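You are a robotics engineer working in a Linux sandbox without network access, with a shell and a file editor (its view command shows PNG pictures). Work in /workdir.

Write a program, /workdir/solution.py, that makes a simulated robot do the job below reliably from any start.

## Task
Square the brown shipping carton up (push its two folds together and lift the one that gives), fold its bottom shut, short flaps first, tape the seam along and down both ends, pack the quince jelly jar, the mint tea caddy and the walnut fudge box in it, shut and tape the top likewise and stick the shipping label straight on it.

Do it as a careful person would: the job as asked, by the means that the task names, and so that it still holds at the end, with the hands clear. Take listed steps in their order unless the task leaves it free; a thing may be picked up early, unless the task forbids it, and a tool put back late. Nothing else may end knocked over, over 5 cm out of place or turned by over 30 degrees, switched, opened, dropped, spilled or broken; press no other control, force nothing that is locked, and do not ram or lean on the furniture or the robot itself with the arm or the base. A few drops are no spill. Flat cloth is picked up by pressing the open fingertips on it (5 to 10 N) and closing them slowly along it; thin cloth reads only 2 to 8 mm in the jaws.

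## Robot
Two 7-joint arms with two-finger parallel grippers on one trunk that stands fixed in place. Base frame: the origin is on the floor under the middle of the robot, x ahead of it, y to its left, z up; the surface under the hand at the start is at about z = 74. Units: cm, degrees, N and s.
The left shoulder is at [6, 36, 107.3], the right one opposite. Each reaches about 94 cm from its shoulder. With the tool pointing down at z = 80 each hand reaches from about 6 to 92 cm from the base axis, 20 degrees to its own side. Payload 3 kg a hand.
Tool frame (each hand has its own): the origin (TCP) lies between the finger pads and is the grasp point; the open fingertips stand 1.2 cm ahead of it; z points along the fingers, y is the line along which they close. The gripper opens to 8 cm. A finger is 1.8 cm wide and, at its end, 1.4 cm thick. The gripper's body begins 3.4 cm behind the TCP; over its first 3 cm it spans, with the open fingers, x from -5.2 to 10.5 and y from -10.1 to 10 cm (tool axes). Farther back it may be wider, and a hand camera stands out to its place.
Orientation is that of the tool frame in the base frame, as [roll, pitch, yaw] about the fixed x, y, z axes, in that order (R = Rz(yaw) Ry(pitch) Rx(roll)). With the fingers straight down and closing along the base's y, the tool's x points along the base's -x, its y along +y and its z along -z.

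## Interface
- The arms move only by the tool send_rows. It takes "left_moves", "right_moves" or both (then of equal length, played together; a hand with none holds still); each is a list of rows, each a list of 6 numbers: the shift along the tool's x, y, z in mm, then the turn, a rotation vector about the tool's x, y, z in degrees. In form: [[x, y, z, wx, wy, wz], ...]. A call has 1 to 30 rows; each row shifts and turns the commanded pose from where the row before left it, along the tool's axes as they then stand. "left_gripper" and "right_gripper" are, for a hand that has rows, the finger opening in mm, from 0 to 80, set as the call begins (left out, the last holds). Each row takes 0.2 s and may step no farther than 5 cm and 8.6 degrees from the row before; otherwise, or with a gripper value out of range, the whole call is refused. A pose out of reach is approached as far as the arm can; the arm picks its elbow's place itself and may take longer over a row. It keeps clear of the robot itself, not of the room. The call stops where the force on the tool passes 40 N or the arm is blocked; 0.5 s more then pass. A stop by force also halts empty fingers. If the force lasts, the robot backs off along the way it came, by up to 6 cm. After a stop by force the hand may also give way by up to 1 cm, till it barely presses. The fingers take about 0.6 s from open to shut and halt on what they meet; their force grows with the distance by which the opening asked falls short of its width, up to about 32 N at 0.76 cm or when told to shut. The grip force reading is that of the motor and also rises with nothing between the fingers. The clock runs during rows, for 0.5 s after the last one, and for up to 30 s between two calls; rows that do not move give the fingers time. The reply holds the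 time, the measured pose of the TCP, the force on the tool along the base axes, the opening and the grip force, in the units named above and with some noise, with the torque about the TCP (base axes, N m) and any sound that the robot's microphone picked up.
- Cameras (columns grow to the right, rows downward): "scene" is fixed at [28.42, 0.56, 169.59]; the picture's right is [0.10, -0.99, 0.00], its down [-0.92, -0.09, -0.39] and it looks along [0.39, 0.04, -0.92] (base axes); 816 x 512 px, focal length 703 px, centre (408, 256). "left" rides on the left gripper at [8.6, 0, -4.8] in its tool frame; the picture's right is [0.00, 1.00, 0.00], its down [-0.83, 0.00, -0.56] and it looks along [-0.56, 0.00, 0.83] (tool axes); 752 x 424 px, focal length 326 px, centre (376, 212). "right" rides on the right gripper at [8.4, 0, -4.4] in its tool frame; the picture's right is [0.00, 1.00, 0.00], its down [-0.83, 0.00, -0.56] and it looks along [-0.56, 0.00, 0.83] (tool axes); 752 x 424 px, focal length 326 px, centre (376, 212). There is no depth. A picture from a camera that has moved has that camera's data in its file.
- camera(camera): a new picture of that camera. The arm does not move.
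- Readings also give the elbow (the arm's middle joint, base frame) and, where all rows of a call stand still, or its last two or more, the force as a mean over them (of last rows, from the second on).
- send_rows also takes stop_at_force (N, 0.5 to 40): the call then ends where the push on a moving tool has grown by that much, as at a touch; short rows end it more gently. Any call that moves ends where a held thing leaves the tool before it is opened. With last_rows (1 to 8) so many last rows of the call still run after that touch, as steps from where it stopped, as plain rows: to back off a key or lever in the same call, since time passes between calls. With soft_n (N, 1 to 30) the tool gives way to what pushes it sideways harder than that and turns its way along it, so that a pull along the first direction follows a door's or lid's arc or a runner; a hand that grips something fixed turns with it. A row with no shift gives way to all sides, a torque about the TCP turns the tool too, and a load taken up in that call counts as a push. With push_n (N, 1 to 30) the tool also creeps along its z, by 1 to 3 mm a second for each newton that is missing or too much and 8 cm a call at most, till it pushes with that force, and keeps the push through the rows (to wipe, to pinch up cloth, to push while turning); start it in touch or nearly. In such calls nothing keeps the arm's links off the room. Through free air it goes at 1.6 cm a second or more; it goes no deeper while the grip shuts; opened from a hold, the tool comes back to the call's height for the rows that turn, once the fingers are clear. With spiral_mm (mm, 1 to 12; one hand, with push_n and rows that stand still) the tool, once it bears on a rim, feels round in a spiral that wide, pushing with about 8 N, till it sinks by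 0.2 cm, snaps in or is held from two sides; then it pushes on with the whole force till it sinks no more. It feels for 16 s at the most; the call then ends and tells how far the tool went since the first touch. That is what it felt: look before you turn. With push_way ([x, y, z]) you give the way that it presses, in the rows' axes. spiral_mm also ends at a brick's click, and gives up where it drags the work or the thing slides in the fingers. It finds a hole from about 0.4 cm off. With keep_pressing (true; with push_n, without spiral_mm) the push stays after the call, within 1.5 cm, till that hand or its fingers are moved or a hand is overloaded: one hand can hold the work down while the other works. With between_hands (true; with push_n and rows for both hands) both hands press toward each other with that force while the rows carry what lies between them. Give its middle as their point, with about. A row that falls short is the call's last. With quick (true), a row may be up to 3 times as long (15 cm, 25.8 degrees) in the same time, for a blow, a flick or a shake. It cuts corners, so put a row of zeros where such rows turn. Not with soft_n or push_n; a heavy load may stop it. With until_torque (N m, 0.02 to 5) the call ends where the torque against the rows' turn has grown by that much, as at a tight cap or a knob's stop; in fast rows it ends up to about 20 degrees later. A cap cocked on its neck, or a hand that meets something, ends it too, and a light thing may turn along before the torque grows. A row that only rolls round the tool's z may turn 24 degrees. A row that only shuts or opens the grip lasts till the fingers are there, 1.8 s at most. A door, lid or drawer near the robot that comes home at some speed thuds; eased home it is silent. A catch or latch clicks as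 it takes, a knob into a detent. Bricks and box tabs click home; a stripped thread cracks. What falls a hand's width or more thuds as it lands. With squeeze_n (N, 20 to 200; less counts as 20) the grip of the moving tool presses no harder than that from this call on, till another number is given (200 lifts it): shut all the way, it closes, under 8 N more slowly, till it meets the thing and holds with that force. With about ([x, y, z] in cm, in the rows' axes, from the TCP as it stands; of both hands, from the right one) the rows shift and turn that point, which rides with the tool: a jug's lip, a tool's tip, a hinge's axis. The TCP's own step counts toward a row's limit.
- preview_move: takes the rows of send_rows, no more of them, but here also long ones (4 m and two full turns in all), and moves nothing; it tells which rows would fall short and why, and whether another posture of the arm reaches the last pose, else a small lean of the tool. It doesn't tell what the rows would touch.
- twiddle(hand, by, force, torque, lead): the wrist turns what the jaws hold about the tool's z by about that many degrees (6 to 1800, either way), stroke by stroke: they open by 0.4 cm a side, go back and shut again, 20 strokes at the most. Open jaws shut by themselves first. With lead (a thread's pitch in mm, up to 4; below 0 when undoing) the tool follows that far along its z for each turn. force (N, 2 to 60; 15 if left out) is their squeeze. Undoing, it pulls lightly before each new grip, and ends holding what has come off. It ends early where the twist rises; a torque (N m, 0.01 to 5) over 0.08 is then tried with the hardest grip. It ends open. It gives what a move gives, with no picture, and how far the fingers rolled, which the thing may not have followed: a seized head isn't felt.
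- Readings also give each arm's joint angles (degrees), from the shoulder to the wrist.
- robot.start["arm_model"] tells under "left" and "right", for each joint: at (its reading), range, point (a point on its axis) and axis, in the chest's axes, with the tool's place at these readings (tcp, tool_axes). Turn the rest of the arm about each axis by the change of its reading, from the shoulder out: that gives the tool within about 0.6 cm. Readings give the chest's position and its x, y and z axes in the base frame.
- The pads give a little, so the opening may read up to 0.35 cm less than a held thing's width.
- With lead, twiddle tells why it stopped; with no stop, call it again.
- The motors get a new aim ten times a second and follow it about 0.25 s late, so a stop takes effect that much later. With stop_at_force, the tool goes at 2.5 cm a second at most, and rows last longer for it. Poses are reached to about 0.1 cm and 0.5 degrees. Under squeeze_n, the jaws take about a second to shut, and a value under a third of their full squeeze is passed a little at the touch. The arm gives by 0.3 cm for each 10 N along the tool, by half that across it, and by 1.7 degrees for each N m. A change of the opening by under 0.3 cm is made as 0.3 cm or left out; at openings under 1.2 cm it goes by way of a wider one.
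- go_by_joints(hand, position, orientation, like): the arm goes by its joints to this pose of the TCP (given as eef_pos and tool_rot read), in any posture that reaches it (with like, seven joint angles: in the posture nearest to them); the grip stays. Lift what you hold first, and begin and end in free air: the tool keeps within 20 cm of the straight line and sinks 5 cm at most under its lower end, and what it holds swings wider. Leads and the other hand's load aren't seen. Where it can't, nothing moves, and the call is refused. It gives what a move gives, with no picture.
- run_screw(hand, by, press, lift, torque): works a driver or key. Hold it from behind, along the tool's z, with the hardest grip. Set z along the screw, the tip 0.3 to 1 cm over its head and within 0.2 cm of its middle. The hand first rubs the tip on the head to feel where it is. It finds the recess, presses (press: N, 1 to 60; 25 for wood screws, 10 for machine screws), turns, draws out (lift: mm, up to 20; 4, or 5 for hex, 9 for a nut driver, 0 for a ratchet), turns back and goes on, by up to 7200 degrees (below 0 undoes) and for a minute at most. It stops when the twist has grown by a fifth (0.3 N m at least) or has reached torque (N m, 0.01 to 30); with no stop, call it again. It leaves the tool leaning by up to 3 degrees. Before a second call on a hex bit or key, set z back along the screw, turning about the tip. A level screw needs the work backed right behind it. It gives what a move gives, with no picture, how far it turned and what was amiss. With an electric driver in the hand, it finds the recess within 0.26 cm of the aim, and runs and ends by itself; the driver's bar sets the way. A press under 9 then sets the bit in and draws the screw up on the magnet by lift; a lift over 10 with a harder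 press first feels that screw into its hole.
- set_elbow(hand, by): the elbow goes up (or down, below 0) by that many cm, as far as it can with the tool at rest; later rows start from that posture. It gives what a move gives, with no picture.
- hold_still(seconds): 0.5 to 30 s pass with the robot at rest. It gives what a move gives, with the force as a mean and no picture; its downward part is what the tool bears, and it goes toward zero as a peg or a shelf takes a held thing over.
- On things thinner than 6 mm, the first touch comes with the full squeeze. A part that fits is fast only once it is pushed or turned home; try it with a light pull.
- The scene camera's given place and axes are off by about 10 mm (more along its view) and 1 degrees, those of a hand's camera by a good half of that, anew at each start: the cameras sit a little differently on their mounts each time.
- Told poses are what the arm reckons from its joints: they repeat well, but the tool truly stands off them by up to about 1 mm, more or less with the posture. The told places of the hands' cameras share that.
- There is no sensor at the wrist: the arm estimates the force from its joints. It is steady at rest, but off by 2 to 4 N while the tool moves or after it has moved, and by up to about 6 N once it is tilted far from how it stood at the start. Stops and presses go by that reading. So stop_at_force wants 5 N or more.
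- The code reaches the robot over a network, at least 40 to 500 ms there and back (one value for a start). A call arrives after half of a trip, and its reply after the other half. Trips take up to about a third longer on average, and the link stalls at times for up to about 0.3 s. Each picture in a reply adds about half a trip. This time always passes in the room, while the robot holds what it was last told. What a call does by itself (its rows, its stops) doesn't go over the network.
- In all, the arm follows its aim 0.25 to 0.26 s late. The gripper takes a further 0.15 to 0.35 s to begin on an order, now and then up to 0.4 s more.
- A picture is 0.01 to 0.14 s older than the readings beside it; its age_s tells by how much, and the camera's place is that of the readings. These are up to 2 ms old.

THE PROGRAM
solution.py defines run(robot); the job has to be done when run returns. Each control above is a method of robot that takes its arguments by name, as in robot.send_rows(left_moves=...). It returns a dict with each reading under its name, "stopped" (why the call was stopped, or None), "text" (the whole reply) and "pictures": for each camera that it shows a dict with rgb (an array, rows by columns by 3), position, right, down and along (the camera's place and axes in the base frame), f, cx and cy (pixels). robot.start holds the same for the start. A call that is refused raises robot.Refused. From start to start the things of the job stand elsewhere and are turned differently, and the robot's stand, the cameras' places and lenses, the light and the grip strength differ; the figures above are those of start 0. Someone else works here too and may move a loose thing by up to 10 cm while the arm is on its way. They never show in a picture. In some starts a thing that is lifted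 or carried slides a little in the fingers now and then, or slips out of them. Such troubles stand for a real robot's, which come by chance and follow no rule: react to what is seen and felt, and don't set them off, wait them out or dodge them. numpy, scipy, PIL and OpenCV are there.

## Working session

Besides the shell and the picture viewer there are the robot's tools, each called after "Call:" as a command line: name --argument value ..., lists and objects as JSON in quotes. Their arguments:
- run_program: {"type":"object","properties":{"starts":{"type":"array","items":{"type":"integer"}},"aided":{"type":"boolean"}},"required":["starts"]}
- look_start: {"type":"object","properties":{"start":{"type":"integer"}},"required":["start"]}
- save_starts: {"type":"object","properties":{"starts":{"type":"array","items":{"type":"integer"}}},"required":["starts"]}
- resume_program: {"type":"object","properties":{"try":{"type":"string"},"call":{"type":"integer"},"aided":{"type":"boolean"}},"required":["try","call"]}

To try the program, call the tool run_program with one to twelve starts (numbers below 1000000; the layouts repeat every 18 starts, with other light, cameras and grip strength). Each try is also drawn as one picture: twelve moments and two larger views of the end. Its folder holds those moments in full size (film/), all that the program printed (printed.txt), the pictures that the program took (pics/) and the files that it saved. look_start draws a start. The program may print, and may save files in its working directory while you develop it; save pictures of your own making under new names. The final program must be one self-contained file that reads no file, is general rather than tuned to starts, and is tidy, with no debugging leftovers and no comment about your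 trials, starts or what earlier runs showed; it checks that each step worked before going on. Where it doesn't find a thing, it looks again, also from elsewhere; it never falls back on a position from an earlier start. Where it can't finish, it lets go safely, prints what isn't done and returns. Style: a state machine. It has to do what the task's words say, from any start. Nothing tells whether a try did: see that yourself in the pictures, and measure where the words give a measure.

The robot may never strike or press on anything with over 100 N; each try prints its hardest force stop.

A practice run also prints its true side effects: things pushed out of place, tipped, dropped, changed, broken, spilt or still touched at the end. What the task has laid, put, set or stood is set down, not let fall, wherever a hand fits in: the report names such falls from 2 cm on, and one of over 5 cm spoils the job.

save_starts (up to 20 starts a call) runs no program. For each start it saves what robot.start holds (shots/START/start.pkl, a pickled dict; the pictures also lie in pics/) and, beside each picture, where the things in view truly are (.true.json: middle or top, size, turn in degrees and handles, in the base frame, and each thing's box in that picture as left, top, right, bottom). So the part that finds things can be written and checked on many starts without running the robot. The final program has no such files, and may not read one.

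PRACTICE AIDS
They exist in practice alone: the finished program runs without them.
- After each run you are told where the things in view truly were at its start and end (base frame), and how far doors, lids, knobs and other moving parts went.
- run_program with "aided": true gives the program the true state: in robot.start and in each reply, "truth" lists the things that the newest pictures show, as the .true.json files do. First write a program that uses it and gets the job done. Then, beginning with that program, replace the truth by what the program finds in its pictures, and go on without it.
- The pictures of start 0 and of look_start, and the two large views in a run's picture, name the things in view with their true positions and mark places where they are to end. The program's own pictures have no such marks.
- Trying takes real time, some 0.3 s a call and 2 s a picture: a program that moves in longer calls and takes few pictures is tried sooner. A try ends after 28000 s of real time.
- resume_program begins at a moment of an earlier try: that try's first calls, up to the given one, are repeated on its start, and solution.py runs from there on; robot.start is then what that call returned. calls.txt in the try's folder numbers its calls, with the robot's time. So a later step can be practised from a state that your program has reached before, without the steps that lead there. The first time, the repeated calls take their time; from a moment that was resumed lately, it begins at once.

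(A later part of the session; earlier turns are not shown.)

```bash
cd /workdir && cat src/d_finding.py src/e_arms.py
```

```text
# ---------------------------------------------------------------- finding things

def merit(model, views, tolerance, shifts=STILL):
    """For each shift of the model: how well the pictures bear out its edges, and how well its colour."""
    frames, edges, colour, count = model.frames(), 0, 0, 0
    for view in views:
        parts, points, tangents = model.edges(frames, view.T[:3, 3])
        spots = view.trace(in_base(frames, parts, points), in_base(frames, parts, tangents, False), shifts)
        edges, count = edges + view.support(tolerance, *spots).sum(1), count + len(parts)
        colour = colour + view.likeness(model.name, model.faces(frames), shifts).mean(1)
    return edges / count, colour / len(views), count


def search(model, views, reach, swing, step, spin, keep=1):
    """The best placings of a model, on a grid of shifts and turns about where it stands."""
    xs, ys, yaws = (np.arange(-(most // by), most // by + 1) * by for most, by in zip((*np.broadcast_to(reach, 2), swing), (step, step, spin)))
    shifts = np.array(list(itertools.product(xs, ys, [0])))
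    scale = np.mean([view.f / np.linalg.norm(view.T[:3, 3] - model.T[:3, 3]) for view in views])
    tolerance = min((2, 3.5, 6), key=lambda pixels: abs(pixels - .6 * step * scale))
    scores = []
    for yaw in yaws:
        turned = model.changed(yaw=model.yaw + yaw)
        merits = (merit(turned, views, tolerance, some) for some in np.array_split(shifts, 1 + len(shifts) // 1000))
        scores.append(np.concatenate([edges + model.colour_weight * colour for edges, colour, _ in merits]))
    scores, found = np.array(scores), []
    for _ in range(keep):
        i, j = np.unravel_index(scores.argmax(), scores.shape)
        found.append(model.changed(place=model.place + shifts[j, :2], yaw=wrap(model.yaw + yaws[i])))
        scores[np.ix_(abs(yaws - yaws[i]) <= 3 * spin, abs(shifts - shifts[j]).max(1) <= 2 * step)] = -9
    return found


def sightings(model, view, reach, depth=1):
    """The model's edge points that are in view, the normals there, and where the picture has an edge near them, if it has."""
    frames = model.frames()
    parts, points, tangents = model.edges(frames, view.T[:3, 3], depth)
    pixels, further = (view.project(in_base(frames, parts, points + k * tangents)) for k in (0, .1))
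    normals = (further - pixels)[:, ::-1] * [1, -1]
    normals /= np.linalg.norm(normals, axis=1, keepdims=True) + 1e-9
    offsets, met = view.edge_near(pixels, normals, reach)
    return [column[view.free(pixels)] for column in (met, parts, points, normals, pixels + offsets[:, None] * normals)]


def fit(model, views, reaches=(5, 3, 2)):
    """Draws a model onto the edges in the pictures."""
    for reach in reaches:
        marks = [[column[met] for column in columns] for met, *columns in (sightings(model, view, reach) for view in views)]

        def misses(by):
            frames = model.nudged(by * model.slack).frames()
            return np.concatenate([((view.project(in_base(frames, parts, points)) - goals) * normals).sum(1)
                                   for view, (parts, points, normals, goals) in zip(views, marks)] + [by])

        model = model.nudged(least_squares(misses, 0. * model.slack, loss='cauchy', f_scale=reach / 3, ftol=1e-3).x * model.slack)
    return model


def borne_out(model, views):
    """The share of the model's outline that lies on edges in the pictures."""
    frames, gaps = model.frames(), []
    for view in views:
        parts, points, tangents = model.edges(frames, view.T[:3, 3], depth=9)
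        spots = view.trace(in_base(frames, parts, points), in_base(frames, parts, tangents, False))
        gaps += list(view.gaps[spots][view.usable[spots[1:]]])
    return np.less(gaps, 22).sum() / max(len(gaps), 25)


def settle_flaps(carton, views):
    """Tries each upper flap at all angles and leaves it at the one that the pictures bear out best."""
    for flap in (1, 3, 0, 2):
        options = []
        for change in np.arange(-168, 169, 6):
            other = carton.changed()
            other.flaps[0, flap] += change
            if -125 < other.flaps[0, flap] < (100 if flap % 2 else 150):
                options.append((worth(other, views) - 3 * min(abs(change) / 30, 1), other))
        carton = max(options, key=lambda option: option[0])[1]
    return carton


def worth(model, views):
    edges, colour, count = merit(model, views, 2)
    return (edges[0] - .25 + model.colour_weight * colour[0]) * count


def best(options, views, count=1):
    return sorted(options, key=lambda option: -worth(option, views))[:count]


def find_carton(views, guess, reach=12, swing=24):
    """The carton near where and as it is guessed to be, or None if the pictures do not bear that out."""
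    flat, loose = guess.skew < 10, guess.flaps[:, ::2].max() < 30
    skews = [guess.skew] if flat else (78, 90, 102) if loose else [90]
    rough = [found for skew in skews for found in search(guess.changed(skew=skew), views, reach, swing, 1.2, 6, keep=3)]
    finer = [search(option.changed(skew=option.skew + change), views, 1.5, 6, .5, 2)[0]
             for option in rough for change in ([0] if flat else (-4, 0, 4))]
    carton, = best([fit(option, views, (5, 3)) for option in best(finer, views, 4)], views)
    for _ in range(2):
        if len(views) > 1 and carton.slack.all():
            carton = settle_flaps(carton, views)
        carton = fit(carton, views)
    return carton if borne_out(carton, views) > .58 else None


def find_lost_carton(views, carton):
    found = [find_carton(views, posture, 18, 90) for posture in carton.postures()]
    return max(filter(None, found), key=lambda option: worth(option, views), default=None)


def find_thing(name, views, guess, reach=13, swing=45, shaded=False, kind=Thing):
    """The pose of a thing near the guessed one and at its height, or None if the pictures show none."""
    thing, radius = kind(name, guess), np.linalg.norm(TOPS[name][0][:, :2], axis=1).max()
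    spin, turns = min(15, 75 / radius), thing.slack[2] > 0
    rough = search(thing, views, reach, swing * turns, min(1.3, radius / 3), spin, keep=5)
    finer = [search(option, views, 1.3, spin * turns, .3, spin / 3)[0] for option in rough]
    thing, = best([fit(option, views) for option in best(finer, views, 4)], views)
    if borne_out(thing, views) > .6 and (shaded or merit(thing, views, 2)[1][0] > -.15):
        return thing.T


def find_lost_gift(name, views, around, reach):
    """The ways in which a gift may stand or lie near a place and at its height, each with the share of it that is borne out."""
    kinds = (Thing, Toppled) if name in ROUND else (Thing,)
    found = {kind: find_thing(name, views, around, reach, 180, kind=kind) for kind in kinds}
    gifts = [kind(name, T) for kind, T in found.items() if T is not None]
    return {gift: borne_out(gift, views) for gift in gifts if merit(gift, views, 2)[1][0] > 0}


def find_edge(views, outside, inward):
    """Where the mat begins on the way inward from a place outside it, or None."""
    line = outside + np.arange(0, 45, .25)[:, None] * inward
    rows = line[:, None] + np.arange(-20, 21, 2)[:, None] * np.cross(inward, Z)
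    mat = sum(view.likeness('mat', rows.reshape(-1, 3)) for view in views).reshape(len(line), -1).mean(1)
    rise = np.convolve(mat, np.repeat([1, -1], 10), 'valid')
    return pose(line[rise.argmax() + 10]) if rise.max() > 10 else None


def find_all(views):
    """The mat's near edge, the flat carton and the other things by name, each None if it is not seen."""
    middle, table = level([72, 0, TABLE], 0), (26, 56)
    things = {name: find_thing(name, views, middle, table, 90) for names in BOARDS.values() for name in names}
    for board, names in BOARDS.items():
        places = [things[name][:3, 3] for name in names if things[name] is not None]
        things[board] = find_thing(board, views, pose(np.mean(places, 0)), 5.5, 90, shaded=True) if places else None
    things['wall'] = find_edge(views, [78, 85, TABLE], -Y)
    return find_edge(views, [30, 0, TABLE], X), find_carton(views, Carton(middle[:3, 3], 0, True, FLAT), (20, 30), 30), things


def find_stuck_label(views, carton):
    """The pose of the label's middle on the carton's top, or None."""
    T = find_thing('label', views, shifted(carton.T, (LID - LABEL[2]) * Z), 10)
    return None if T is None else shifted(T, LABEL[2] * Z)


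def is_taped(views, carton):
    """Whether there is tape on both sides of the seam all along it. Next to bare card it is more orange, or it shines."""
    spots = np.array([[(x, y, LID) for x in np.arange(-10, 10.1)] for y in (-.7, .7, -5, 5)])
    taped = False
    for view in views:
        spot = view.trace(apply(carton.T, spots.reshape(-1, 3)))[1:]
        _, green, blue = view.tones[spot].reshape(4, -1, 3).T.swapaxes(1, 2)
        bluer, brighter = (tone[:2] - np.median(tone[2:]) for tone in (blue - green, green))
        taped = taped | view.usable[spot].reshape(4, -1)[:2] & ((bluer < -.15) | (bluer > .1) & (brighter > .1))
    return taped.mean(1).min() > .85


def find_sag(view, tool):
    """By how many degrees the nose of the held gun has turned away from the hand, or None if its handle is not made out.

    The handle runs close by the hand's camera, and its two edges meet in the direction in which it points.
    """
    rows, middle = np.arange(10, int(.7 * view.size[1]), 6), int(view.centre[0])
    rise, shares, planes = np.gradient(view.tones[rows], axis=1), np.linspace(0, 1, len(rows)), []
    for side in (1, -1):
        edges = np.clip(np.minimum(np.linalg.norm(rise, axis=2), 4 * side * (rise[..., 0] - rise[..., 1])), 0, .15)
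        tops, bottoms = np.meshgrid(middle - side * np.arange(-80, middle), middle - side * np.arange(-50, 200))
        score = sum(line[np.int32(tops + share * (bottoms - tops) + .5)] for line, share in zip(edges, shares)) / len(rows)
        top, bottom = tops.flat[score.argmax()], bottoms.flat[score.argmax()]
        pixels = np.column_stack([top + shares * (bottom - top), rows])
        offsets, met = view.edge_near(pixels, np.tile([1., 0], (len(rows), 1)), 2)
        if score.max() < .06 or met.mean() < .7:
            return None
        slope, start = np.polyfit(rows[met], (pixels[:, 0] + offsets)[met], 1)
        planes.append(np.cross(*view.rays([(start, 0), (start + slope, 1)])))
    x, _, z = np.cross(*planes) @ view.T[:3, :3].T @ tool[:3, :3]
    sag = math.degrees(math.atan(-z / x))
    return sag if abs(sag) < 15 else None


# ---------------------------------------------------------------- arms

class Setback(Exception):
    """A step did not go as planned."""


class OutOfReach(Setback):
    """An arm stopped short of a pose."""


CAMERA = pose([8.5, 0, -4.6], axes([-.562, 0, .827], Y))
WRIST = -21 * Z
SHOULDER, REACH = (6, 36), 79   # the left shoulder, and how far from it the wrist gets over the table
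PARK = both(lambda side: pose([52, 34 * side, 113], DOWN))
EASY_JOINTS = both(lambda side: np.array([-side, -16, 5 * side, 130, side, 62, 3 * side], float))


def sight(eye, target, heading=None):
    """Tool pose that puts the hand's camera at eye, looking at target."""
    along = unit(np.subtract(target, eye))
    ahead = Z if heading is None else [cos(heading), sin(heading), 1]
    return pose(eye, axes(along, np.cross(ahead, along))) @ np.linalg.inv(CAMERA)


def row(A, B):
    spin = Rotation.from_matrix(A[:3, :3].T @ B[:3, :3]).as_rotvec(degrees=True)
    return [*(10 * local(A, B[:3, 3])).tolist(), *spin.tolist()]


class Arms:
    """The robot's controls, in terms of poses in the base frame."""

    def __init__(self, robot):
        self.robot, self.reading, self.sounds = robot, robot.start, []
        self.settle()

    def at(self, hand):
        R = Rotation.from_euler('xyz', self.reading[hand + '_tool_rot'], degrees=True).as_matrix()
        return pose(self.reading[hand + '_eef_pos'], R)

    def force(self, hand):
        return np.array(self.reading[hand + '_ft_force'])

    def width(self, hand):
        return self.reading[hand + '_grip_width']

    def holds(self, hand, force=3):
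        """Whether the fingers press on something thick with at least this force."""
        return self.width(hand) > 1.5 and self.reading[hand + '_gripper_force'] > force

    def settle(self):
        """Takes the measured poses as the commanded ones, as the robot does after a stop."""
        self.aim = {hand: self.at(hand) for hand in HANDS}

    def call(self, control, **arguments):
        try:
            self.reading = getattr(self.robot, control)(**arguments)
        except self.robot.Refused as refusal:
            self.settle()
            raise Setback(f'a motion was refused ({refusal})')
        self.sounds += re.findall(r'\w+', ' '.join(re.findall(r'heard:(.*)', self.reading['text'])))
        return self.reading['stopped']

    def wait(self, seconds):
        self.call('hold_still', seconds=seconds)

    def picture(self, hand):
        return self.robot.camera(camera=hand)['pictures'][hand]

    def move(self, left=None, right=None, step=4., spin=8., rest=0, grip=None, **options):
        """Takes the hands through a pose or a list of poses each. Tells whether a touch ended the motion."""
        ways = {hand: np.reshape(way, (-1, 4, 4)) for hand, way in zip(HANDS, (left, right)) if way is not None}
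        track = {hand: [self.aim[hand]] for hand in ways}
        for goals in zip(*ways.values()):
            legs = [(poses[-1], goal) for poses, goal in zip(track.values(), goals)]
            count = max(1, math.ceil(np.max([np.divide(apart(*leg), (step, spin)) for leg in legs]) - 1e-6))
            for poses, leg in zip(track.values(), legs):
                poses += [blend(*leg, k / count) for k in range(1, count + 1)]
        rows = {hand: [row(a, b) for a, b in zip(poses, poses[1:])] + [[0.] * 6] * rest for hand, poses in track.items()}
        if grip is not None:
            options.update({hand + '_gripper': float(min(grip, 80)) for hand in ways})
        for first in range(0, max(map(len, rows.values())), 30):
            stopped = self.call('send_rows', **{hand + '_moves': rows[hand][first:first + 30] for hand in ways}, **options)
            if stopped:
                self.settle()
                if 'stop_at_force' in options and 'changed by' in stopped:
                    return True
                raise Setback(stopped)
            self.aim.update({hand: poses[min(first + 30, len(poses) - 1)] for hand, poses in track.items()})
            short = any(np.max(np.divide(apart(self.aim[hand], self.at(hand)), (3.5, 12))) > 1 for hand in ways)
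            if short or 'push_n' in options or 'out of reach' in self.reading['text']:
                self.aim.update({hand: self.at(hand) for hand in ways})
            if short and 'push_n' not in options:
                raise OutOfReach('a pose was out of reach')
        return False

    def carry(self, **options):
        """Moves gently enough for a heavy thing to stay in the fingers."""
        return self.move(step=1.1, spin=3, **options)

    def nudge(self, hand, by, **options):
        return self.move(**{hand: shifted(self.aim[hand], by)}, **options)

    def grip(self, hand, opening, **options):
        """Sets the opening in mm and returns the width between the fingers in cm."""
        self.nudge(hand, [0, 0, 0], grip=opening, rest=5, **options)
        return self.width(hand)

    def stroke(self, hand, by, toward, force, idle, step=.4, lead_in=3):
        """Moves a hand along a surface while it presses toward it. idle is its force reading out of touch."""
        T, push = self.aim[hand], float(np.clip(force - idle @ toward, 1, 30))
        self.move(**{hand: [T] * lead_in + [shifted(T, by)]}, step=step, push_n=push, push_way=(toward @ T[:3, :3]).tolist())

    def rips(self):
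        """How often tape was heard to take hold since it last snapped."""
        return list(itertools.takewhile(lambda sound: sound != 'snap', reversed(self.sounds))).count('rip')

    def jump(self, hand, T, like):
        """Goes to a pose by the joints, into the posture nearest to the given one."""
        angles = Rotation.from_matrix(T[:3, :3]).as_euler('xyz', degrees=True)
        stopped = self.call('go_by_joints', hand=hand, position=T[:3, 3].tolist(), orientation=angles.tolist(),
                            like=[float(q) for q in like])
        self.settle()
        if stopped:
            raise Setback(stopped)

    def twisted(self, hand):
        return abs(self.reading[hand + '_joint angles'] - EASY_JOINTS[hand])[[0, 2, 4]].max() > 55

    def park(self, *hands):
        """Brings hands that are clear of the work to their resting poses, in an untwisted posture."""
        with contextlib.suppress(OutOfReach):
            self.move(**{hand: PARK[hand] for hand in hands}, spin=7, grip=80)
        for hand in hands:
            if abs(self.reading[hand + '_joint angles'] - EASY_JOINTS[hand]).max() > 25:
                self.jump(hand, PARK[hand], EASY_JOINTS[hand])
        self.aim.update({hand: self.at(hand) for hand in hands})
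```

```bash
cd /workdir && cat src/f_poses.py
```

```text
# ---------------------------------------------------------------- where the hands go

TIP = 1.2
SIDEWAYS = axes(-Z, -Y)
FOLD, FOLD_OPENING, FOLD_OFFSET = 19.4, 14, -2.4   # the TCP's y at the touch, the opening, the TCP's x
ROLLER = np.array([-17., -3.3, .2])
PROD = 8.                                          # from the grip to where a sagging gun is pushed back
GUN_GRIP = pose([-3.1, -1.7, 4.2], DOWN)
GUN_CARRY = pose([62, -20, 117], axes(Y, Z))
GUN_JOINTS = [0, 10, -5, 115, 88, 95, 50]
LABEL_JOINTS = [-5, 25, 15, 123, -150, 30, 60]
RIGHTING_JOINTS = [0, 10, -8, 125, 150, 40, 20]
LOW = TABLE + 18                                   # the TCP's height at which the wrist passes under the fittings on the wall

# Eye, target and heading of the left camera's first views; the right one takes their mirror images.
SURVEY = np.array([[44, 26, 122, 74, 12, 74, -10], [58, 42, 118, 76, 8, 74, -70],
                   [42, 20, 110, 90, 14, 78, 25], [58, 24, 118, 68, 18, 74, -25]], float)
LOOKS = np.array([[-13, 23, 33], [-20, 17, 31], [-4, 24, 30]], float)

# For each gift: the tool's roll and yaw in the carton, the grip in the gift's frame, the gift's width, the openings to
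# close to in turn until it is held, and the TCP's way down. The fudge box would be dented by fingers told to shut.
Berth = collections.namedtuple('Berth', 'roll yaw grip width openings way')
BERTHS = {
    'jar': Berth(12, -90, [0, 0, 6.1], 5.4, [0], [[0, 4.15, 16], [0, 4.15, 6.3]]),
    'caddy': Berth(0, 0, [0, 0, 6.8], 5.2, [0], [[4.4, 1.2, 18.5], [4.4, 1.2, 12], [5.7, 1.5, 11], [5.7, 1.5, 7.4]]),
    'fudge': Berth(5, -90, [0, 1.5, 3.9], 4.6, [42, 39, 36, 33], [[-.6, -1.7, 16], [-.6, -1.7, 5.4]]),
}


def sweep(first, last):
    return np.linspace(first, last, 1 + math.ceil(abs(last - first) / 10))


def rising_fold_pose(F, y, angle):
    """Left fingertips on the fold that rises, from its place y in the flat carton's frame F."""
    press = np.interp(angle, (5, 10, 24, 45, 52, 62, 72, 87), (1.3, .8, -.4, -1.2, -1.2, -1.75, -1.8, -2.9))
    sink = np.interp(angle, (2, 26, 52, 62, 87), (0, .8, .8, .2, -.2))
    return F @ pose([FOLD_OFFSET, y - press - 22.3 * (1 - cos(angle)) + drift(angle), .62 + 22.3 * sin(angle) - sink], SIDEWAYS)


def resting_fold_pose(F, y, angle):
    """Right fingertips behind the fold that stays down, leaning away as the wall rises."""
    lean = np.interp(angle, (52, 62, 72), (0, 14, 22))
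    return F @ placed(turn(X, lean) @ SIDEWAYS, [-.9, 0, TIP], [FOLD_OFFSET, y + 2.1 + drift(angle), .2 + lean / 24])


def drift(angle):
    """How far the carton is slid to the left while it opens, to leave room for bending it past square."""
    return np.interp(angle, (62, 72, 80, 87), (0, 2, 6, 11))


def beside_fold(F, side, gap, z=TIP + .2):
    return F @ pose([FOLD_OFFSET, side * (FOLD + gap), z], SIDEWAYS)


def fold_room(F, things):
    """Clearance of the left and of the right hand at the folds of a flat carton whose frame is F."""
    hand = hand_points(FOLD_OPENING / 10)
    ways = [beside_fold(F, 1, 0)], [beside_fold(F, -1, 0)] + [resting_fold_pose(F, -FOLD, angle) for angle in (62, 66)]
    return np.array([clearance(np.vstack([apply(T, hand) for T in way]), things) for way in ways])


def best_slide(F, things, edge):
    """The shift of the flat carton that leaves the hands most room at its folds, and that room."""
    outline = apply(F, lattice((-12.7, 12.7), (-18.6, 18.6), (.5, .5)))
    options = [(fold_room(F, things).min(), np.zeros(3))]
    for x in np.arange(edge + 3 - F[0, 3], 3, 1.5):
        slide = np.array([x, 0, 0])
        for _ in range(5):
            left, right = np.minimum(fold_room(shifted(F, slide), things), 1.8)
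            slide[1] += (left - right) / 2
        if min(clearance(outline + share * slide, things) for share in (.25, .5, .75, 1)) > -.2:
            options.append((fold_room(shifted(F, slide), things).min(), slide))
    room, slide = max(options, key=lambda option: min(option[0], 1.8) * (1 - .015 * np.linalg.norm(option[1])))
    return slide, min(room, 1.8)


def beside_flap(reach, hinge, angle, radius, off):
    """Distance from the carton's middle and height of a point beside a flap, outside it if off > 0."""
    return reach - radius * sin(angle) + off * cos(angle), hinge + radius * cos(angle) + off * sin(angle)


def short_flap_pose(C, side, angle, y=0):
    """One open finger against the outside of a short flap."""
    radius = np.interp(angle, (0, 25, 45, 65, 85, 110, 135), (6, 5.5, 4.8, 4.2, 3.6, 3.3, 3.2))
    x, z = beside_flap(LENGTH + .15, SHORT_HINGE, angle, radius, .2)
    edge = np.interp(angle, (65, 85), (5.4, 4))
    return C @ placed(turn(Y, 20 * side) @ axes(-Z, Y), [0, -side * edge, TIP], [side * x, y, z])


def at_long_flap(C, side, lean, tool_point, x, y, z):
    return C @ placed(turn(X, -lean * side) @ axes(-Z, side * Y), tool_point, [x, side * y, z])


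def long_flap_pose(C, side, angle, x=0, lean=33):
    """Both fingertips against the outside of a long flap."""
    radius = np.interp(angle, (0, 25, 45, 65, 80, 95), (6, 5.7, 5.2, 4.4, 3.8, 3.4))
    edge = np.interp(angle + lean, (78, 98), (-.9, .9))
    return at_long_flap(C, side, lean, [edge, 0, TIP], x, *beside_flap(WIDTH + .15, LONG_HINGE, angle, radius, .2))


def spreading_pose(C, side, angle):
    """Both fingertips against the inside of a long flap."""
    radius = np.interp(angle, (-125, -95, -75, -25), (4.2, 4.6, 5, 5.4))
    lean = np.interp(angle, (-95, -75, -50, -25), (0, 10, 20, 25))
    edge = np.interp(angle, (-95, -75), (-.9, .9))
    return at_long_flap(C, side, lean, [edge, 0, TIP], 0, *beside_flap(WIDTH + .15, LONG_HINGE, angle, radius, -.2))


def raising_pose(C, side, angle, gap=0):
    """The sides of the fingers against the edge of a long flap that leans outward."""
    y, z = beside_flap(WIDTH + .15, LONG_HINGE, angle, FLAP, 0)
    return at_long_flap(C, side, np.interp(angle, (-70, -58, -45, -30), (30, 20, 5, 0)), [-.9, 0, -.4], 0, y + gap, z)


def clamp_pose(C, side, half):
    """Fingertips flat on a long wall, near the end next to the robot."""
    up = turn(Y, -30) @ Z
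    return C @ placed(axes(-side * cos(8) * Y - sin(8) * up, up), [.7, 0, TIP], [-7, side * half, 1.5])


def seam_hold_pose(C, x, z, lean):
    """A fingertip on either side of the seam."""
    return C @ placed(turn(Y, -lean) @ DOWN, [.9, 0, TIP], [x, 0, z])


def gun_pose(C, sag, x, z, lean):
    """The gun's roller in the plane of the seam, its handle leaning toward the robot."""
    return C @ placed(turn(Y, -lean) @ axes(Y, Z), ROLLER - ROLLER[0] * sin(sag) * Z, [x, 0, z])


def prod_pose(depth):
    """The left fingertips facing the side of the carried gun, this far ahead of the right hand's TCP."""
    return placed(axes(-cos(20) * Y - sin(20) * Z, Z), TIP * Z, apply(GUN_CARRY, [-PROD, 1, depth]))


def gift_tool(name):
    berth = BERTHS[name]
    return turn(X, berth.roll) @ turn(Z, berth.yaw) @ DOWN


def rolled_joints(T):
    """The left arm's easy posture with the wrist rolled to the yaw of this pose."""
    return [*EASY_JOINTS['left'][:6], wrap(yaw_of(T) - 150) - 45]


def toppled_grip(yaw, lean):
    """A grip on a toppled gift: by its sides near the lid at a yaw of 0, near the foot at 180, and by its ends in between."""
    return pose(AXIS + 1.8 * round(cos(yaw)) * X, turn(Z, yaw) @ turn(Y, lean) @ axes(-Z, X))


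def toppled_approach(T, carton, things, edge):
    """The yaw and lean of a grip that the hand has room for at a toppled gift, and the least slide of the carton that this takes."""
    hand = np.vstack([hand_points(8), WRIST + lattice((-5, 5), (-5, 5), (0, 0))])
    floor = lattice((-11.4, 11.4), (-7.9, 7.9), (.5, .5))
    slides = sorted(map(np.array, itertools.product((0, -2.5, -5, -7.5, -10), repeat=2)), key=np.linalg.norm)
    for yaws, slide in itertools.product([(0, 25, -25, 180, 155, -155), (90, -90)], slides):
        C = level([*carton.place + slide, TABLE], carton.yaw)
        if slide.any() and (C[0, 3] < edge + 7 or clearance(apply(C, floor), things) < .3):
            continue
        for lean, yaw in itertools.product((12, -12), yaws):
            grip = T @ toppled_grip(yaw, lean)
            way = np.vstack([apply(grip, hand) + height * Z for height in (0, 4, 8, 12)])
            if np.linalg.norm(apply(grip, WRIST)[:2] - SHOULDER) < REACH and clearance(way, {**things, 'open carton': C}) > 0:
                return yaw, lean, slide
    raise Setback('the hand has no room at the fallen gift')


def righting_pose(board, name):
    """The hand as it stands a toppled gift beside the gift board. It points well to the right of the arm, as the wrist needs."""
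    x, y = board[:2, 3] + [-3, 17]
    heading = math.degrees(math.atan2(y - SHOULDER[1], x - SHOULDER[0])) - 20
    return level([x, y, TABLE], heading) @ placed(turn(Y, -90), AXIS, [7, 0, GIFTS[name] / 2]) @ toppled_grip(0, 12)


def detour(board, T):
    """A way from beside the gift board, where the hand has room to turn, to above a pose."""
    (x, y, z), middle = T[:3, 3], board[:2, 3] + [0, 11]
    height = max(z, LOW)
    return [pose(place, T[:3, :3]) for place in ([*middle, 101], [*middle, height], [x, middle[1], height], [x, y, height])]


def packing_poses(C, name):
    """The hand's way from above the carton down to where it sets this gift."""
    berth = BERTHS[name]
    way = [C @ pose(np.subtract(point, LID * Z), gift_tool(name)) for point in berth.way]
    return [lifted(way[0], TABLE + 19.5 + berth.grip[2])] + way


def label_pose(F, x, z, pitch):
    """The hand pitched forward with one finger over the other, as it holds the label's end."""
    return F @ placed(axes([sin(pitch), 0, -cos(pitch)], -Y), [0, 0, TIP], [x, 0, z])
```

```bash
cd /workdir && sed -n 1,380p src/g_job.py
```

```text
# ---------------------------------------------------------------- the job

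STEPS = ['squaring the carton', 'shutting the bottom', 'taping the bottom', 'packing the gifts', 'shutting the top',
         'taping the top', 'sticking the label on']
VISITS = 7

# Where a state is taken up after a setback, if not at its own beginning: with a thing in the hand, and without.
RESUME_HOLDING = {'take_gun': 'return_gun', 'align_gun': 'return_gun', 'tape': 'return_gun', 'pick_gift': 'put_gift',
                  'pick_toppled_gift': 'set_gift_down', 'take_label': 'stick_label'}
RESUME_EMPTY = {'square': 'check_square', 'slide_back': 'fold_long_flaps', 'tip_over': 'stand_up', 'stick_label': 'smooth_label',
                **dict.fromkeys(('align_gun', 'tape', 'return_gun'), 'check_tape'),
                **dict.fromkeys(('pick_gift', 'put_gift', 'pick_toppled_gift', 'set_gift_down'), 'seek_gift')}


class Job:
    """The state machine. A state looks, acts on what is still to do, and names the state to follow."""

    def __init__(self, robot):
        self.arms = Arms(robot)
        self.mounts = both(lambda side: np.eye(4))
        self.things, self.views = {}, []
        self.carton = self.edge = self.site = self.heading = None
        self.held = self.gun_place = self.gift_place = None
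        self.packed, self.done = [], set()
        self.visit, self.sag, self.ends_taped, self.held_by_lid = 0, 0., False, False

    @property
    def end(self):
        return 'top' if 'taping the bottom' in self.done else 'bottom'

    @property
    def due(self):
        """The gift to be packed next."""
        return next((name for name in GIFTS if name not in self.packed), None)

    # ------------------------------------------------------------ looking

    def off_wall(self, T):
        """A pose of the hand, moved in as far as the fittings on the wall require."""
        if self.things.get('wall') is None:
            return T
        return shifted(T, -Y * max(0, local(self.things['wall'], apply(T, [0 * Z, WRIST]))[:, 1].max() + 15))

    def look(self, **poses):
        twisted = [hand for hand in poses if self.arms.twisted(hand)]
        if twisted:
            self.arms.park(*twisted)
        with contextlib.suppress(OutOfReach):
            self.arms.move(**{hand: self.off_wall(T) for hand, T in poses.items()}, spin=7, rest=1, grip=80)
        self.arms.aim.update({hand: self.arms.at(hand) for hand in poses})
        return [self.snap(hand) for hand in poses]

    def snap(self, hand):
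        return View(hand, self.arms.picture(hand), self.mounts[hand])

    def see_carton(self, *hands):
        """Brings the carton's model up to date, from other places too if one look does not do."""
        centre, self.views = self.carton.T[:3, 3], []
        for offset in LOOKS:
            eyes = both(lambda side: np.maximum(centre + offset * [1, side, 1], [0, -99, 113]))
            self.views += self.look(**{hand: sight(eyes[hand], centre) for hand in hands or HANDS})
            found = find_carton(self.views, self.carton)
            if found:
                break
        else:
            found = find_lost_carton(self.views, self.carton)
        if not found:
            raise Setback('the carton is not where it can be seen')
        self.carton = found
        return found

    def look_round(self, hand, T):
        """Yields views of a place from one side after another."""
        for offset in LOOKS:
            yield from self.look(**{hand: sight(T[:3, 3] + offset * [1, .4 * HANDS[hand], 1.2], T[:3, 3])})

    def locate(self, name, T):
        """Notes where a thing is, at the height of what it rests on: a board, the mat or a flap."""
        on_board = clearance([lifted(T, TABLE)[:3, 3]], {board: self.things[board] for board in BOARDS}) < 0
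        self.things[name] = T if T[2, 3] > TABLE + 5 else lifted(T, TABLE if on_board or name == 'label' else TABLE - BOARD)
        return self.things[name]

    def see_thing(self, name, hand, hover, kind=Thing):
        """Finds a thing from the pose that hover gives for it, and follows it if it has been moved."""
        for attempt in range(4):
            guess = self.things[name]
            views = self.look(**{hand: hover(guess)})
            found = find_thing(name, views, guess, kind=kind)
            for view in self.look_round(hand, guess) if found is None else ():
                views.append(view)
                found = find_thing(name, views, guess, 6 + 6 * len(views), 90, kind=kind)
                if found is not None:
                    break
            if found is None:
                break
            found = self.locate(name, found)
            if np.max(np.divide(apart(found, guess), (1, 8))) < 1:
                if len(views) > 1:
                    self.look(**{hand: hover(found)})
                return found
        raise Setback(f'the {name} is not where it can be seen')

    def survey(self):
        self.arms.park(*HANDS)
        views = []
        for eye, target, (heading,) in (np.split(view, (3, 6)) for view in SURVEY):
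            eye = eye + self.visit * np.array([1.5, -1, -1])
            views += self.look(**both(lambda side: sight(eye * [1, side, 1], target * [1, side, 1], heading * side)))
        self.mounts, matches = calibrate(views)
        if matches < 150:
            raise Setback('the pictures show too little to calibrate the cameras')
        for view in views:
            view.T = view.told @ self.mounts[view.hand]
        edge, self.carton, self.things = find_all(views)
        missing = [name for name, found in {'table': edge, 'carton': self.carton, **self.things}.items() if found is None]
        if missing:
            raise Setback('not seen: ' + ', '.join(missing))
        self.edge = edge[0, 3]
        self.site = np.array([max(59.5, self.edge + 12.5), self.carton.place[1]])
        self.heading = np.interp(self.site[0], (62, 68), (0, -20))
        return 'lay_out'

    # ------------------------------------------------------------ squaring and turning the carton

    def lay_out(self):
        """Slides the flat carton to where the hands have room at its folds."""
        carton = self.see_carton()
        if carton.skew > 45:
            return 'stand_up'
        F = level([*carton.place, TABLE], carton.yaw)
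        slide, room = best_slide(F, self.things, self.edge)
        if room - fold_room(F, self.things).min() < max(.15, room / 6) * (1 + self.visit / 2):
            return 'square'
        arms, hand = self.arms, 'left' if carton.place[1] > 0 else 'right'
        press = F @ pose([0, -1, 3.6], DOWN)
        arms.park(other_hand(hand))
        arms.move(**{hand: shifted(press, 12 * Z)})
        arms.move(**{hand: press}, step=2)
        if not arms.nudge(hand, -2.4 * Z, step=.4, stop_at_force=6):
            raise Setback('the fingers did not meet the flat carton')
        arms.nudge(hand, -.6 * Z)
        arms.nudge(hand, slide + .4 * unit(slide), step=.7)
        arms.nudge(hand, 16 * Z, step=3)
        self.carton.place += slide[:2]
        return 'lay_out'

    def square(self):
        """Pushes the folds together, lifts the one that gives and bends the walls past square, so that they stay."""
        arms, F = self.arms, level([*self.carton.place, TABLE], self.carton.yaw)
        gaps = dict(zip(HANDS.values(), np.clip(fold_room(F, self.things) / 2, .3, .7)))
        arms.move(**both(lambda side: beside_fold(F, side, gaps[side], 17)), grip=FOLD_OPENING)
        arms.move(**both(lambda side: beside_fold(F, side, gaps[side], 4)), step=1.5)
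        if arms.move(**both(lambda side: beside_fold(F, side, gaps[side])), step=.4, stop_at_force=12):
            raise Setback('a finger came down on something')
        if not arms.move(**both(lambda side: beside_fold(F, side, -2.1)), step=.2, stop_at_force=6):
            raise Setback('the fingers did not meet the folds')
        high, low = (local(F, arms.aim[hand][:3, 3])[1] for hand in HANDS)
        for angles, step in (((2, 3, 5, 7, 10), .25), ((16, 24, 35, 45, 52), .6), ((57, 62, 67, 72, 76, 80, 83, 87), .5)):
            arms.move(left=[rising_fold_pose(F, high, a) for a in angles],
                      right=[resting_fold_pose(F, low, a) for a in angles], step=step, spin=3)
        inward = X * max(0, max(59.5, self.edge + 6) - F[0, 3])
        arms.move(**{hand: shifted(arms.aim[hand], inward) for hand in HANDS}, step=.7)
        F = shifted(F, inward)
        arms.nudge('right', F[:3, :3] @ [0, -3, 2], step=1)
        arms.nudge('right', F[:3, :3] @ [0, -2, 26], step=3)
        arms.park('right')
        arms.move(left=[rising_fold_pose(F, high, a) for a in sweep(87, 135)], step=.7)
        arms.wait(11)
        arms.move(left=[shifted(rising_fold_pose(F, high, a), [0, .2, .3]) for a in sweep(125, 87)], step=.8)
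        arms.nudge('left', F[:3, :3] @ [0, 2, 1], step=.5)
        arms.nudge('left', F[:3, :3] @ [0, 3, 9], step=2)
        self.carton = self.carton.changed(place=apply(F, [0, low + 11.5 + drift(87), 0])[:2], skew=90.)
        return 'check_square'

    def check_square(self):
        skew = self.see_carton().skew
        if skew < 45:
            return 'lay_out'
        if abs(skew - 90) > 14:
            raise Setback('the walls do not stay square')
        return 'stand_up'

    def stand_up(self):
        """Pinches a long flap of the lying carton and swings the end that faces the robot to the top."""
        carton = self.carton if self.visit == 0 and self.end == 'bottom' else self.see_carton()
        if not carton.lying:
            return 'fold_short_flaps' if self.end == 'bottom' else 'tip_over' if carton.taped[0] else 'spread_flaps'
        arms, goal = self.arms, carton.changed(place=self.site.copy(), yaw=90 + self.heading, lying=False)
        grip = pose([8.4, WIDTH + .15, 11.5], turn(Y, 45) @ DOWN)
        back = carton.T @ grip @ pose(-9 * Z)
        arms.park('right')
        arms.move(left=[lifted(back, 110), back], spin=6, grip=55)
        arms.move(left=carton.T @ grip, step=1)
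        self.pinch('left')
        way = [carton.grounded(blend(carton.T, goal.T, max(0, k - 2) / 22), min(2.5, .5 + k / 2)) for k in range(25)]
        self.carton = goal
        arms.move(left=[T @ grip for T in way])
        arms.move(left=goal.T @ grip, step=.3)
        arms.grip('left', 30)
        arms.move(left=goal.T @ grip @ pose(-7 * Z), step=1.5)
        arms.move(left=lifted(arms.aim['left'], 112))
        self.done.add('squaring the carton')
        return 'fold_short_flaps' if self.end == 'bottom' else 'spread_flaps'

    def pinch(self, hand):
        if not .1 < self.arms.grip(hand, 0, squeeze_n=200) < 1:
            raise Setback('the fingers missed the flap')

    def stands_at(self, yaw, leeway=1):
        off, turned = np.linalg.norm(self.carton.place - self.site), abs(wrap(self.carton.yaw - self.heading - yaw, 180))
        return not self.carton.lying and off < 2.5 * leeway and turned < 8 * leeway

    def swing(self, yaw):
        """Drags the carton to the work site by a long flap, turned to this yaw."""
        goal = self.carton.changed(place=self.site.copy(), yaw=self.heading + yaw)
        yaws = [90 + wrap(carton.yaw - 90) for carton in (self.carton, goal)]
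        hand = 'left' if np.mean(yaws) - self.heading < 100 else 'right'
        self.drag(hand, pose([0, WIDTH + .15, LONG_HINGE + 6], turn(Z, 180 * (min(yaws) > 81)) @ DOWN), goal)

    def shove(self, place):
        """Drags the open carton to a place by its near short flap."""
        goal = self.carton.changed(place=place.copy(), yaw=self.heading)
        self.drag('left', pose([-LENGTH - .15, 0, SHORT_HINGE + 6], turn(Z, -90) @ DOWN), goal)

    def drag(self, hand, grip, goal):
        """Pinches a flap and slides the standing carton to the goal."""
        self.arms.park(other_hand(hand))
        self.arms.move(**{hand: shifted(self.carton.T @ grip, 7 * Z)}, grip=55)
        self.arms.move(**{hand: self.carton.T @ grip}, step=1.5)
        self.pinch(hand)
        way = [blend(self.carton.T, goal.T, k / 12) @ grip for k in range(1, 13)]
        self.carton = goal
        self.arms.move(**{hand: way}, step=.8, spin=4)
        self.arms.grip(hand, 30)
        self.arms.nudge(hand, 9 * Z, step=2)

    def clamp(self, way):
        """Takes the carton between both hands and leads it through these poses."""
        arms = self.arms
        arms.move(**both(lambda side: shifted(clamp_pose(way[0], side, 11), 9 * Z)), spin=6, grip=50)
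        arms.move(**both(lambda side: clamp_pose(way[0], side, 9.5)), step=1.5)
        arms.move(**both(lambda side: clamp_pose(way[0], side, 7.6)), step=.2)
        arms.move(**both(lambda side: [clamp_pose(T, side, 7.6) for T in way[1:-1]]))
        arms.move(**both(lambda side: clamp_pose(way[-1], side, 7.6)), step=.2)
        arms.move(**both(lambda side: clamp_pose(way[-1], side, 11)), step=.5)
        arms.move(**both(lambda side: shifted(clamp_pose(way[-1], side, 14), 12 * Z)))
        arms.park(*HANDS)

    def slide_back(self):
        """Brings the shut carton back to the work site."""
        goal = self.carton.changed(place=self.site.copy(), yaw=self.heading)
        self.clamp([blend(self.carton.T, goal.T, k / 20) for k in range(21)])
        self.carton = goal
        return 'fold_long_flaps'

    def tip_over(self):
        """Lays the carton on an end, its open side toward the robot."""
        carton = self.carton.facing(0)
        self.carton = carton.flipped().changed(place=np.array([max(62, self.edge + 8), self.site[1]]), yaw=0, lying=True)
        C, E = carton.T, self.carton.T @ pose([0, 0, 0], turn(Y, 180))
        self.clamp([C] + [carton.grounded(blend(C, E, k / 18), min(1.2, .5 + .3 * k)) for k in range(19)] + [E])
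        return 'stand_up'

    # ------------------------------------------------------------ flaps

    def bend(self, place, first, last, lift=9):
        """Comes down beside flaps at the first angles, holds them at the last so that the creases set, and leaves."""
        def path(shares):
            return {hand: [place(side, first[hand] + share * (last[hand] - first[hand])) for share in shares]
                    for hand, side in HANDS.items() if hand in first}

        self.arms.move(**{hand: shifted(T, lift * Z) for hand, (T,) in path([0]).items()}, grip=80)
        self.arms.move(**path([0]), step=2)
        self.arms.move(**path(np.linspace(0, 1, 13)[1:]), step=.45, spin=3)
        self.arms.wait(11)
        self.arms.move(**path(np.linspace(1, .5, 6)[1:]), step=.55, spin=3)
        self.arms.move(**{hand: lifted(self.arms.aim[hand], self.carton.T[2, 3] + 19) for hand in first}, step=2)

    def fold_short_flaps(self):
        self.see_carton()
        if self.carton.lying:
            return 'stand_up'
        if self.end == 'bottom':
            self.carton = self.carton.facing(self.heading + 60)
        flaps, tall = self.carton.flaps[0], 'caddy' in self.packed
        todo = [hand for hand, angle, least in zip(HANDS, flaps[::2], (45 if tall else 84, 84)) if angle < least]
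        if not todo:
            return 'fold_long_flaps'
        if not self.stands_at(90):
            self.swing(90)
            return 'fold_short_flaps'
        C, last = self.carton.T, dict(left=103 if tall else 158, right=160 if tall else 158)
        first = {hand: min(0, angle) - 20 for hand, angle in zip(HANDS, flaps[::2]) if hand in todo}
        self.bend(lambda side, angle: short_flap_pose(C, side, angle), first, last)
        flaps[::2] = [.57 * last[hand] for hand in HANDS]
        return 'fold_short_flaps'

    def fold_long_flaps(self):
        if self.visit:
            self.see_carton()
        yaw = 180 if 'caddy' in self.packed else 0
        if min(self.carton.flaps[0, 1::2]) > 34:
            self.done.add('shutting the ' + self.end)
            self.carton = self.carton.facing(self.heading)
            return 'take_gun' if self.stands_at(0, 1.5) else 'slide_back'
        if not self.stands_at(yaw) and max(abs(self.carton.flaps[0, 1::2])) < 15:
            self.swing(yaw)
            return 'fold_long_flaps'
        carton = self.carton.facing(self.heading)
        if carton.flaps[0, 2] < 80:
            self.trap_near_flap(carton.T)
        else:
            self.bend(lambda side, angle: long_flap_pose(carton.T, side, angle), both(lambda side: -20), both(lambda side: 99), 8)
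        self.carton.flaps[0, 1::2] = 57
        return 'fold_long_flaps'

    def trap_near_flap(self, C):
        """Folds the long flaps while the near short flap, which would spring up in their way, is held down."""
        arms = self.arms

        def fold(side, angle):
            return long_flap_pose(C, side, angle, x=4 * (side < 0))

        start = dict(left=short_flap_pose(C, -1, 45, y=2.5), right=fold(-1, -20))
        arms.move(**{hand: shifted(T, 9 * Z) for hand, T in start.items()}, grip=80)
        arms.move(**start, step=1.5)
        arms.move(left=[short_flap_pose(C, -1, a, y=2.5) for a in sweep(55, 97)], step=.4)
        arms.move(right=[fold(-1, a) for a in sweep(-10, 55)], step=.4)
        arms.nudge('left', 13 * Z, step=1.5)
        arms.move(left=shifted(fold(1, -20), 8 * Z))
        arms.move(left=fold(1, -20), step=1.5)
        arms.move(left=[fold(1, a) for a in sweep(-10, 55)], step=.4)
        arms.move(**both(lambda side: [fold(side, a) for a in sweep(65, 99)]), step=.4)
        arms.wait(11)
        arms.move(**both(lambda side: [fold(side, a) for a in sweep(85, 35)]), step=.55)
        arms.move(**both(lambda side: shifted(fold(side, 35), 9 * Z)), step=2)

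    def spread_flaps(self):
        """Bends the long flaps outward, to let the hand into the carton."""
        if self.see_carton().lying:
            return 'stand_up'
        self.carton = self.carton.facing(self.heading + 45)
        flaps = self.carton.flaps[0]
        if max(flaps[1::2]) < -55:
            return 'pick_gift'
        if not self.stands_at(0) and max(abs(flaps[1::2])) < 15:
            self.swing(0)
            return 'spread_flaps'
        C = self.carton.T
        self.bend(lambda side, angle: spreading_pose(C, side, angle), both(lambda side: 20), both(lambda side: -125), 7)
        flaps[1::2] = -75
        return 'spread_flaps'

    def raise_flaps(self):
        """Brings the long flaps upright again."""
        if self.visit:
            self.see_carton()
        arms, C, flaps = self.arms, self.carton.T, self.carton.flaps[0]
        angles = {side: flaps[2 - side] for side in HANDS.values()}
        if min(angles.values()) > -12:
            return 'fold_short_flaps'
        arms.move(**both(lambda side: shifted(raising_pose(C, side, angles[side], 1.8), 7 * Z)), grip=80)
        arms.move(**both(lambda side: raising_pose(C, side, angles[side], 1.8)), step=1.5)
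        arms.move(**both(lambda side: [raising_pose(C, side, a) for a in np.linspace(angles[side], -3, 8)]), step=.5, spin=3)
        arms.move(**both(lambda side: long_flap_pose(C, side, 15 + 5 * self.visit, lean=20)), step=.5, spin=3)
        arms.wait(10)
        arms.move(**both(lambda side: long_flap_pose(C, side, -20)), step=.5)
        arms.move(**both(lambda side: shifted(long_flap_pose(C, side, -20), 9 * Z)))
        flaps[1::2] = -2
        return 'raise_flaps'

    # ------------------------------------------------------------ tape

    def take_gun(self):
        arms, self.ends_taped = self.arms, False
        arms.park('left')
        grip = self.see_thing('gun', 'right', lambda T: shifted(T @ GUN_GRIP, 16 * Z)) @ GUN_GRIP
        arms.move(right=shifted(grip, 7 * Z), step=2, grip=50)
```

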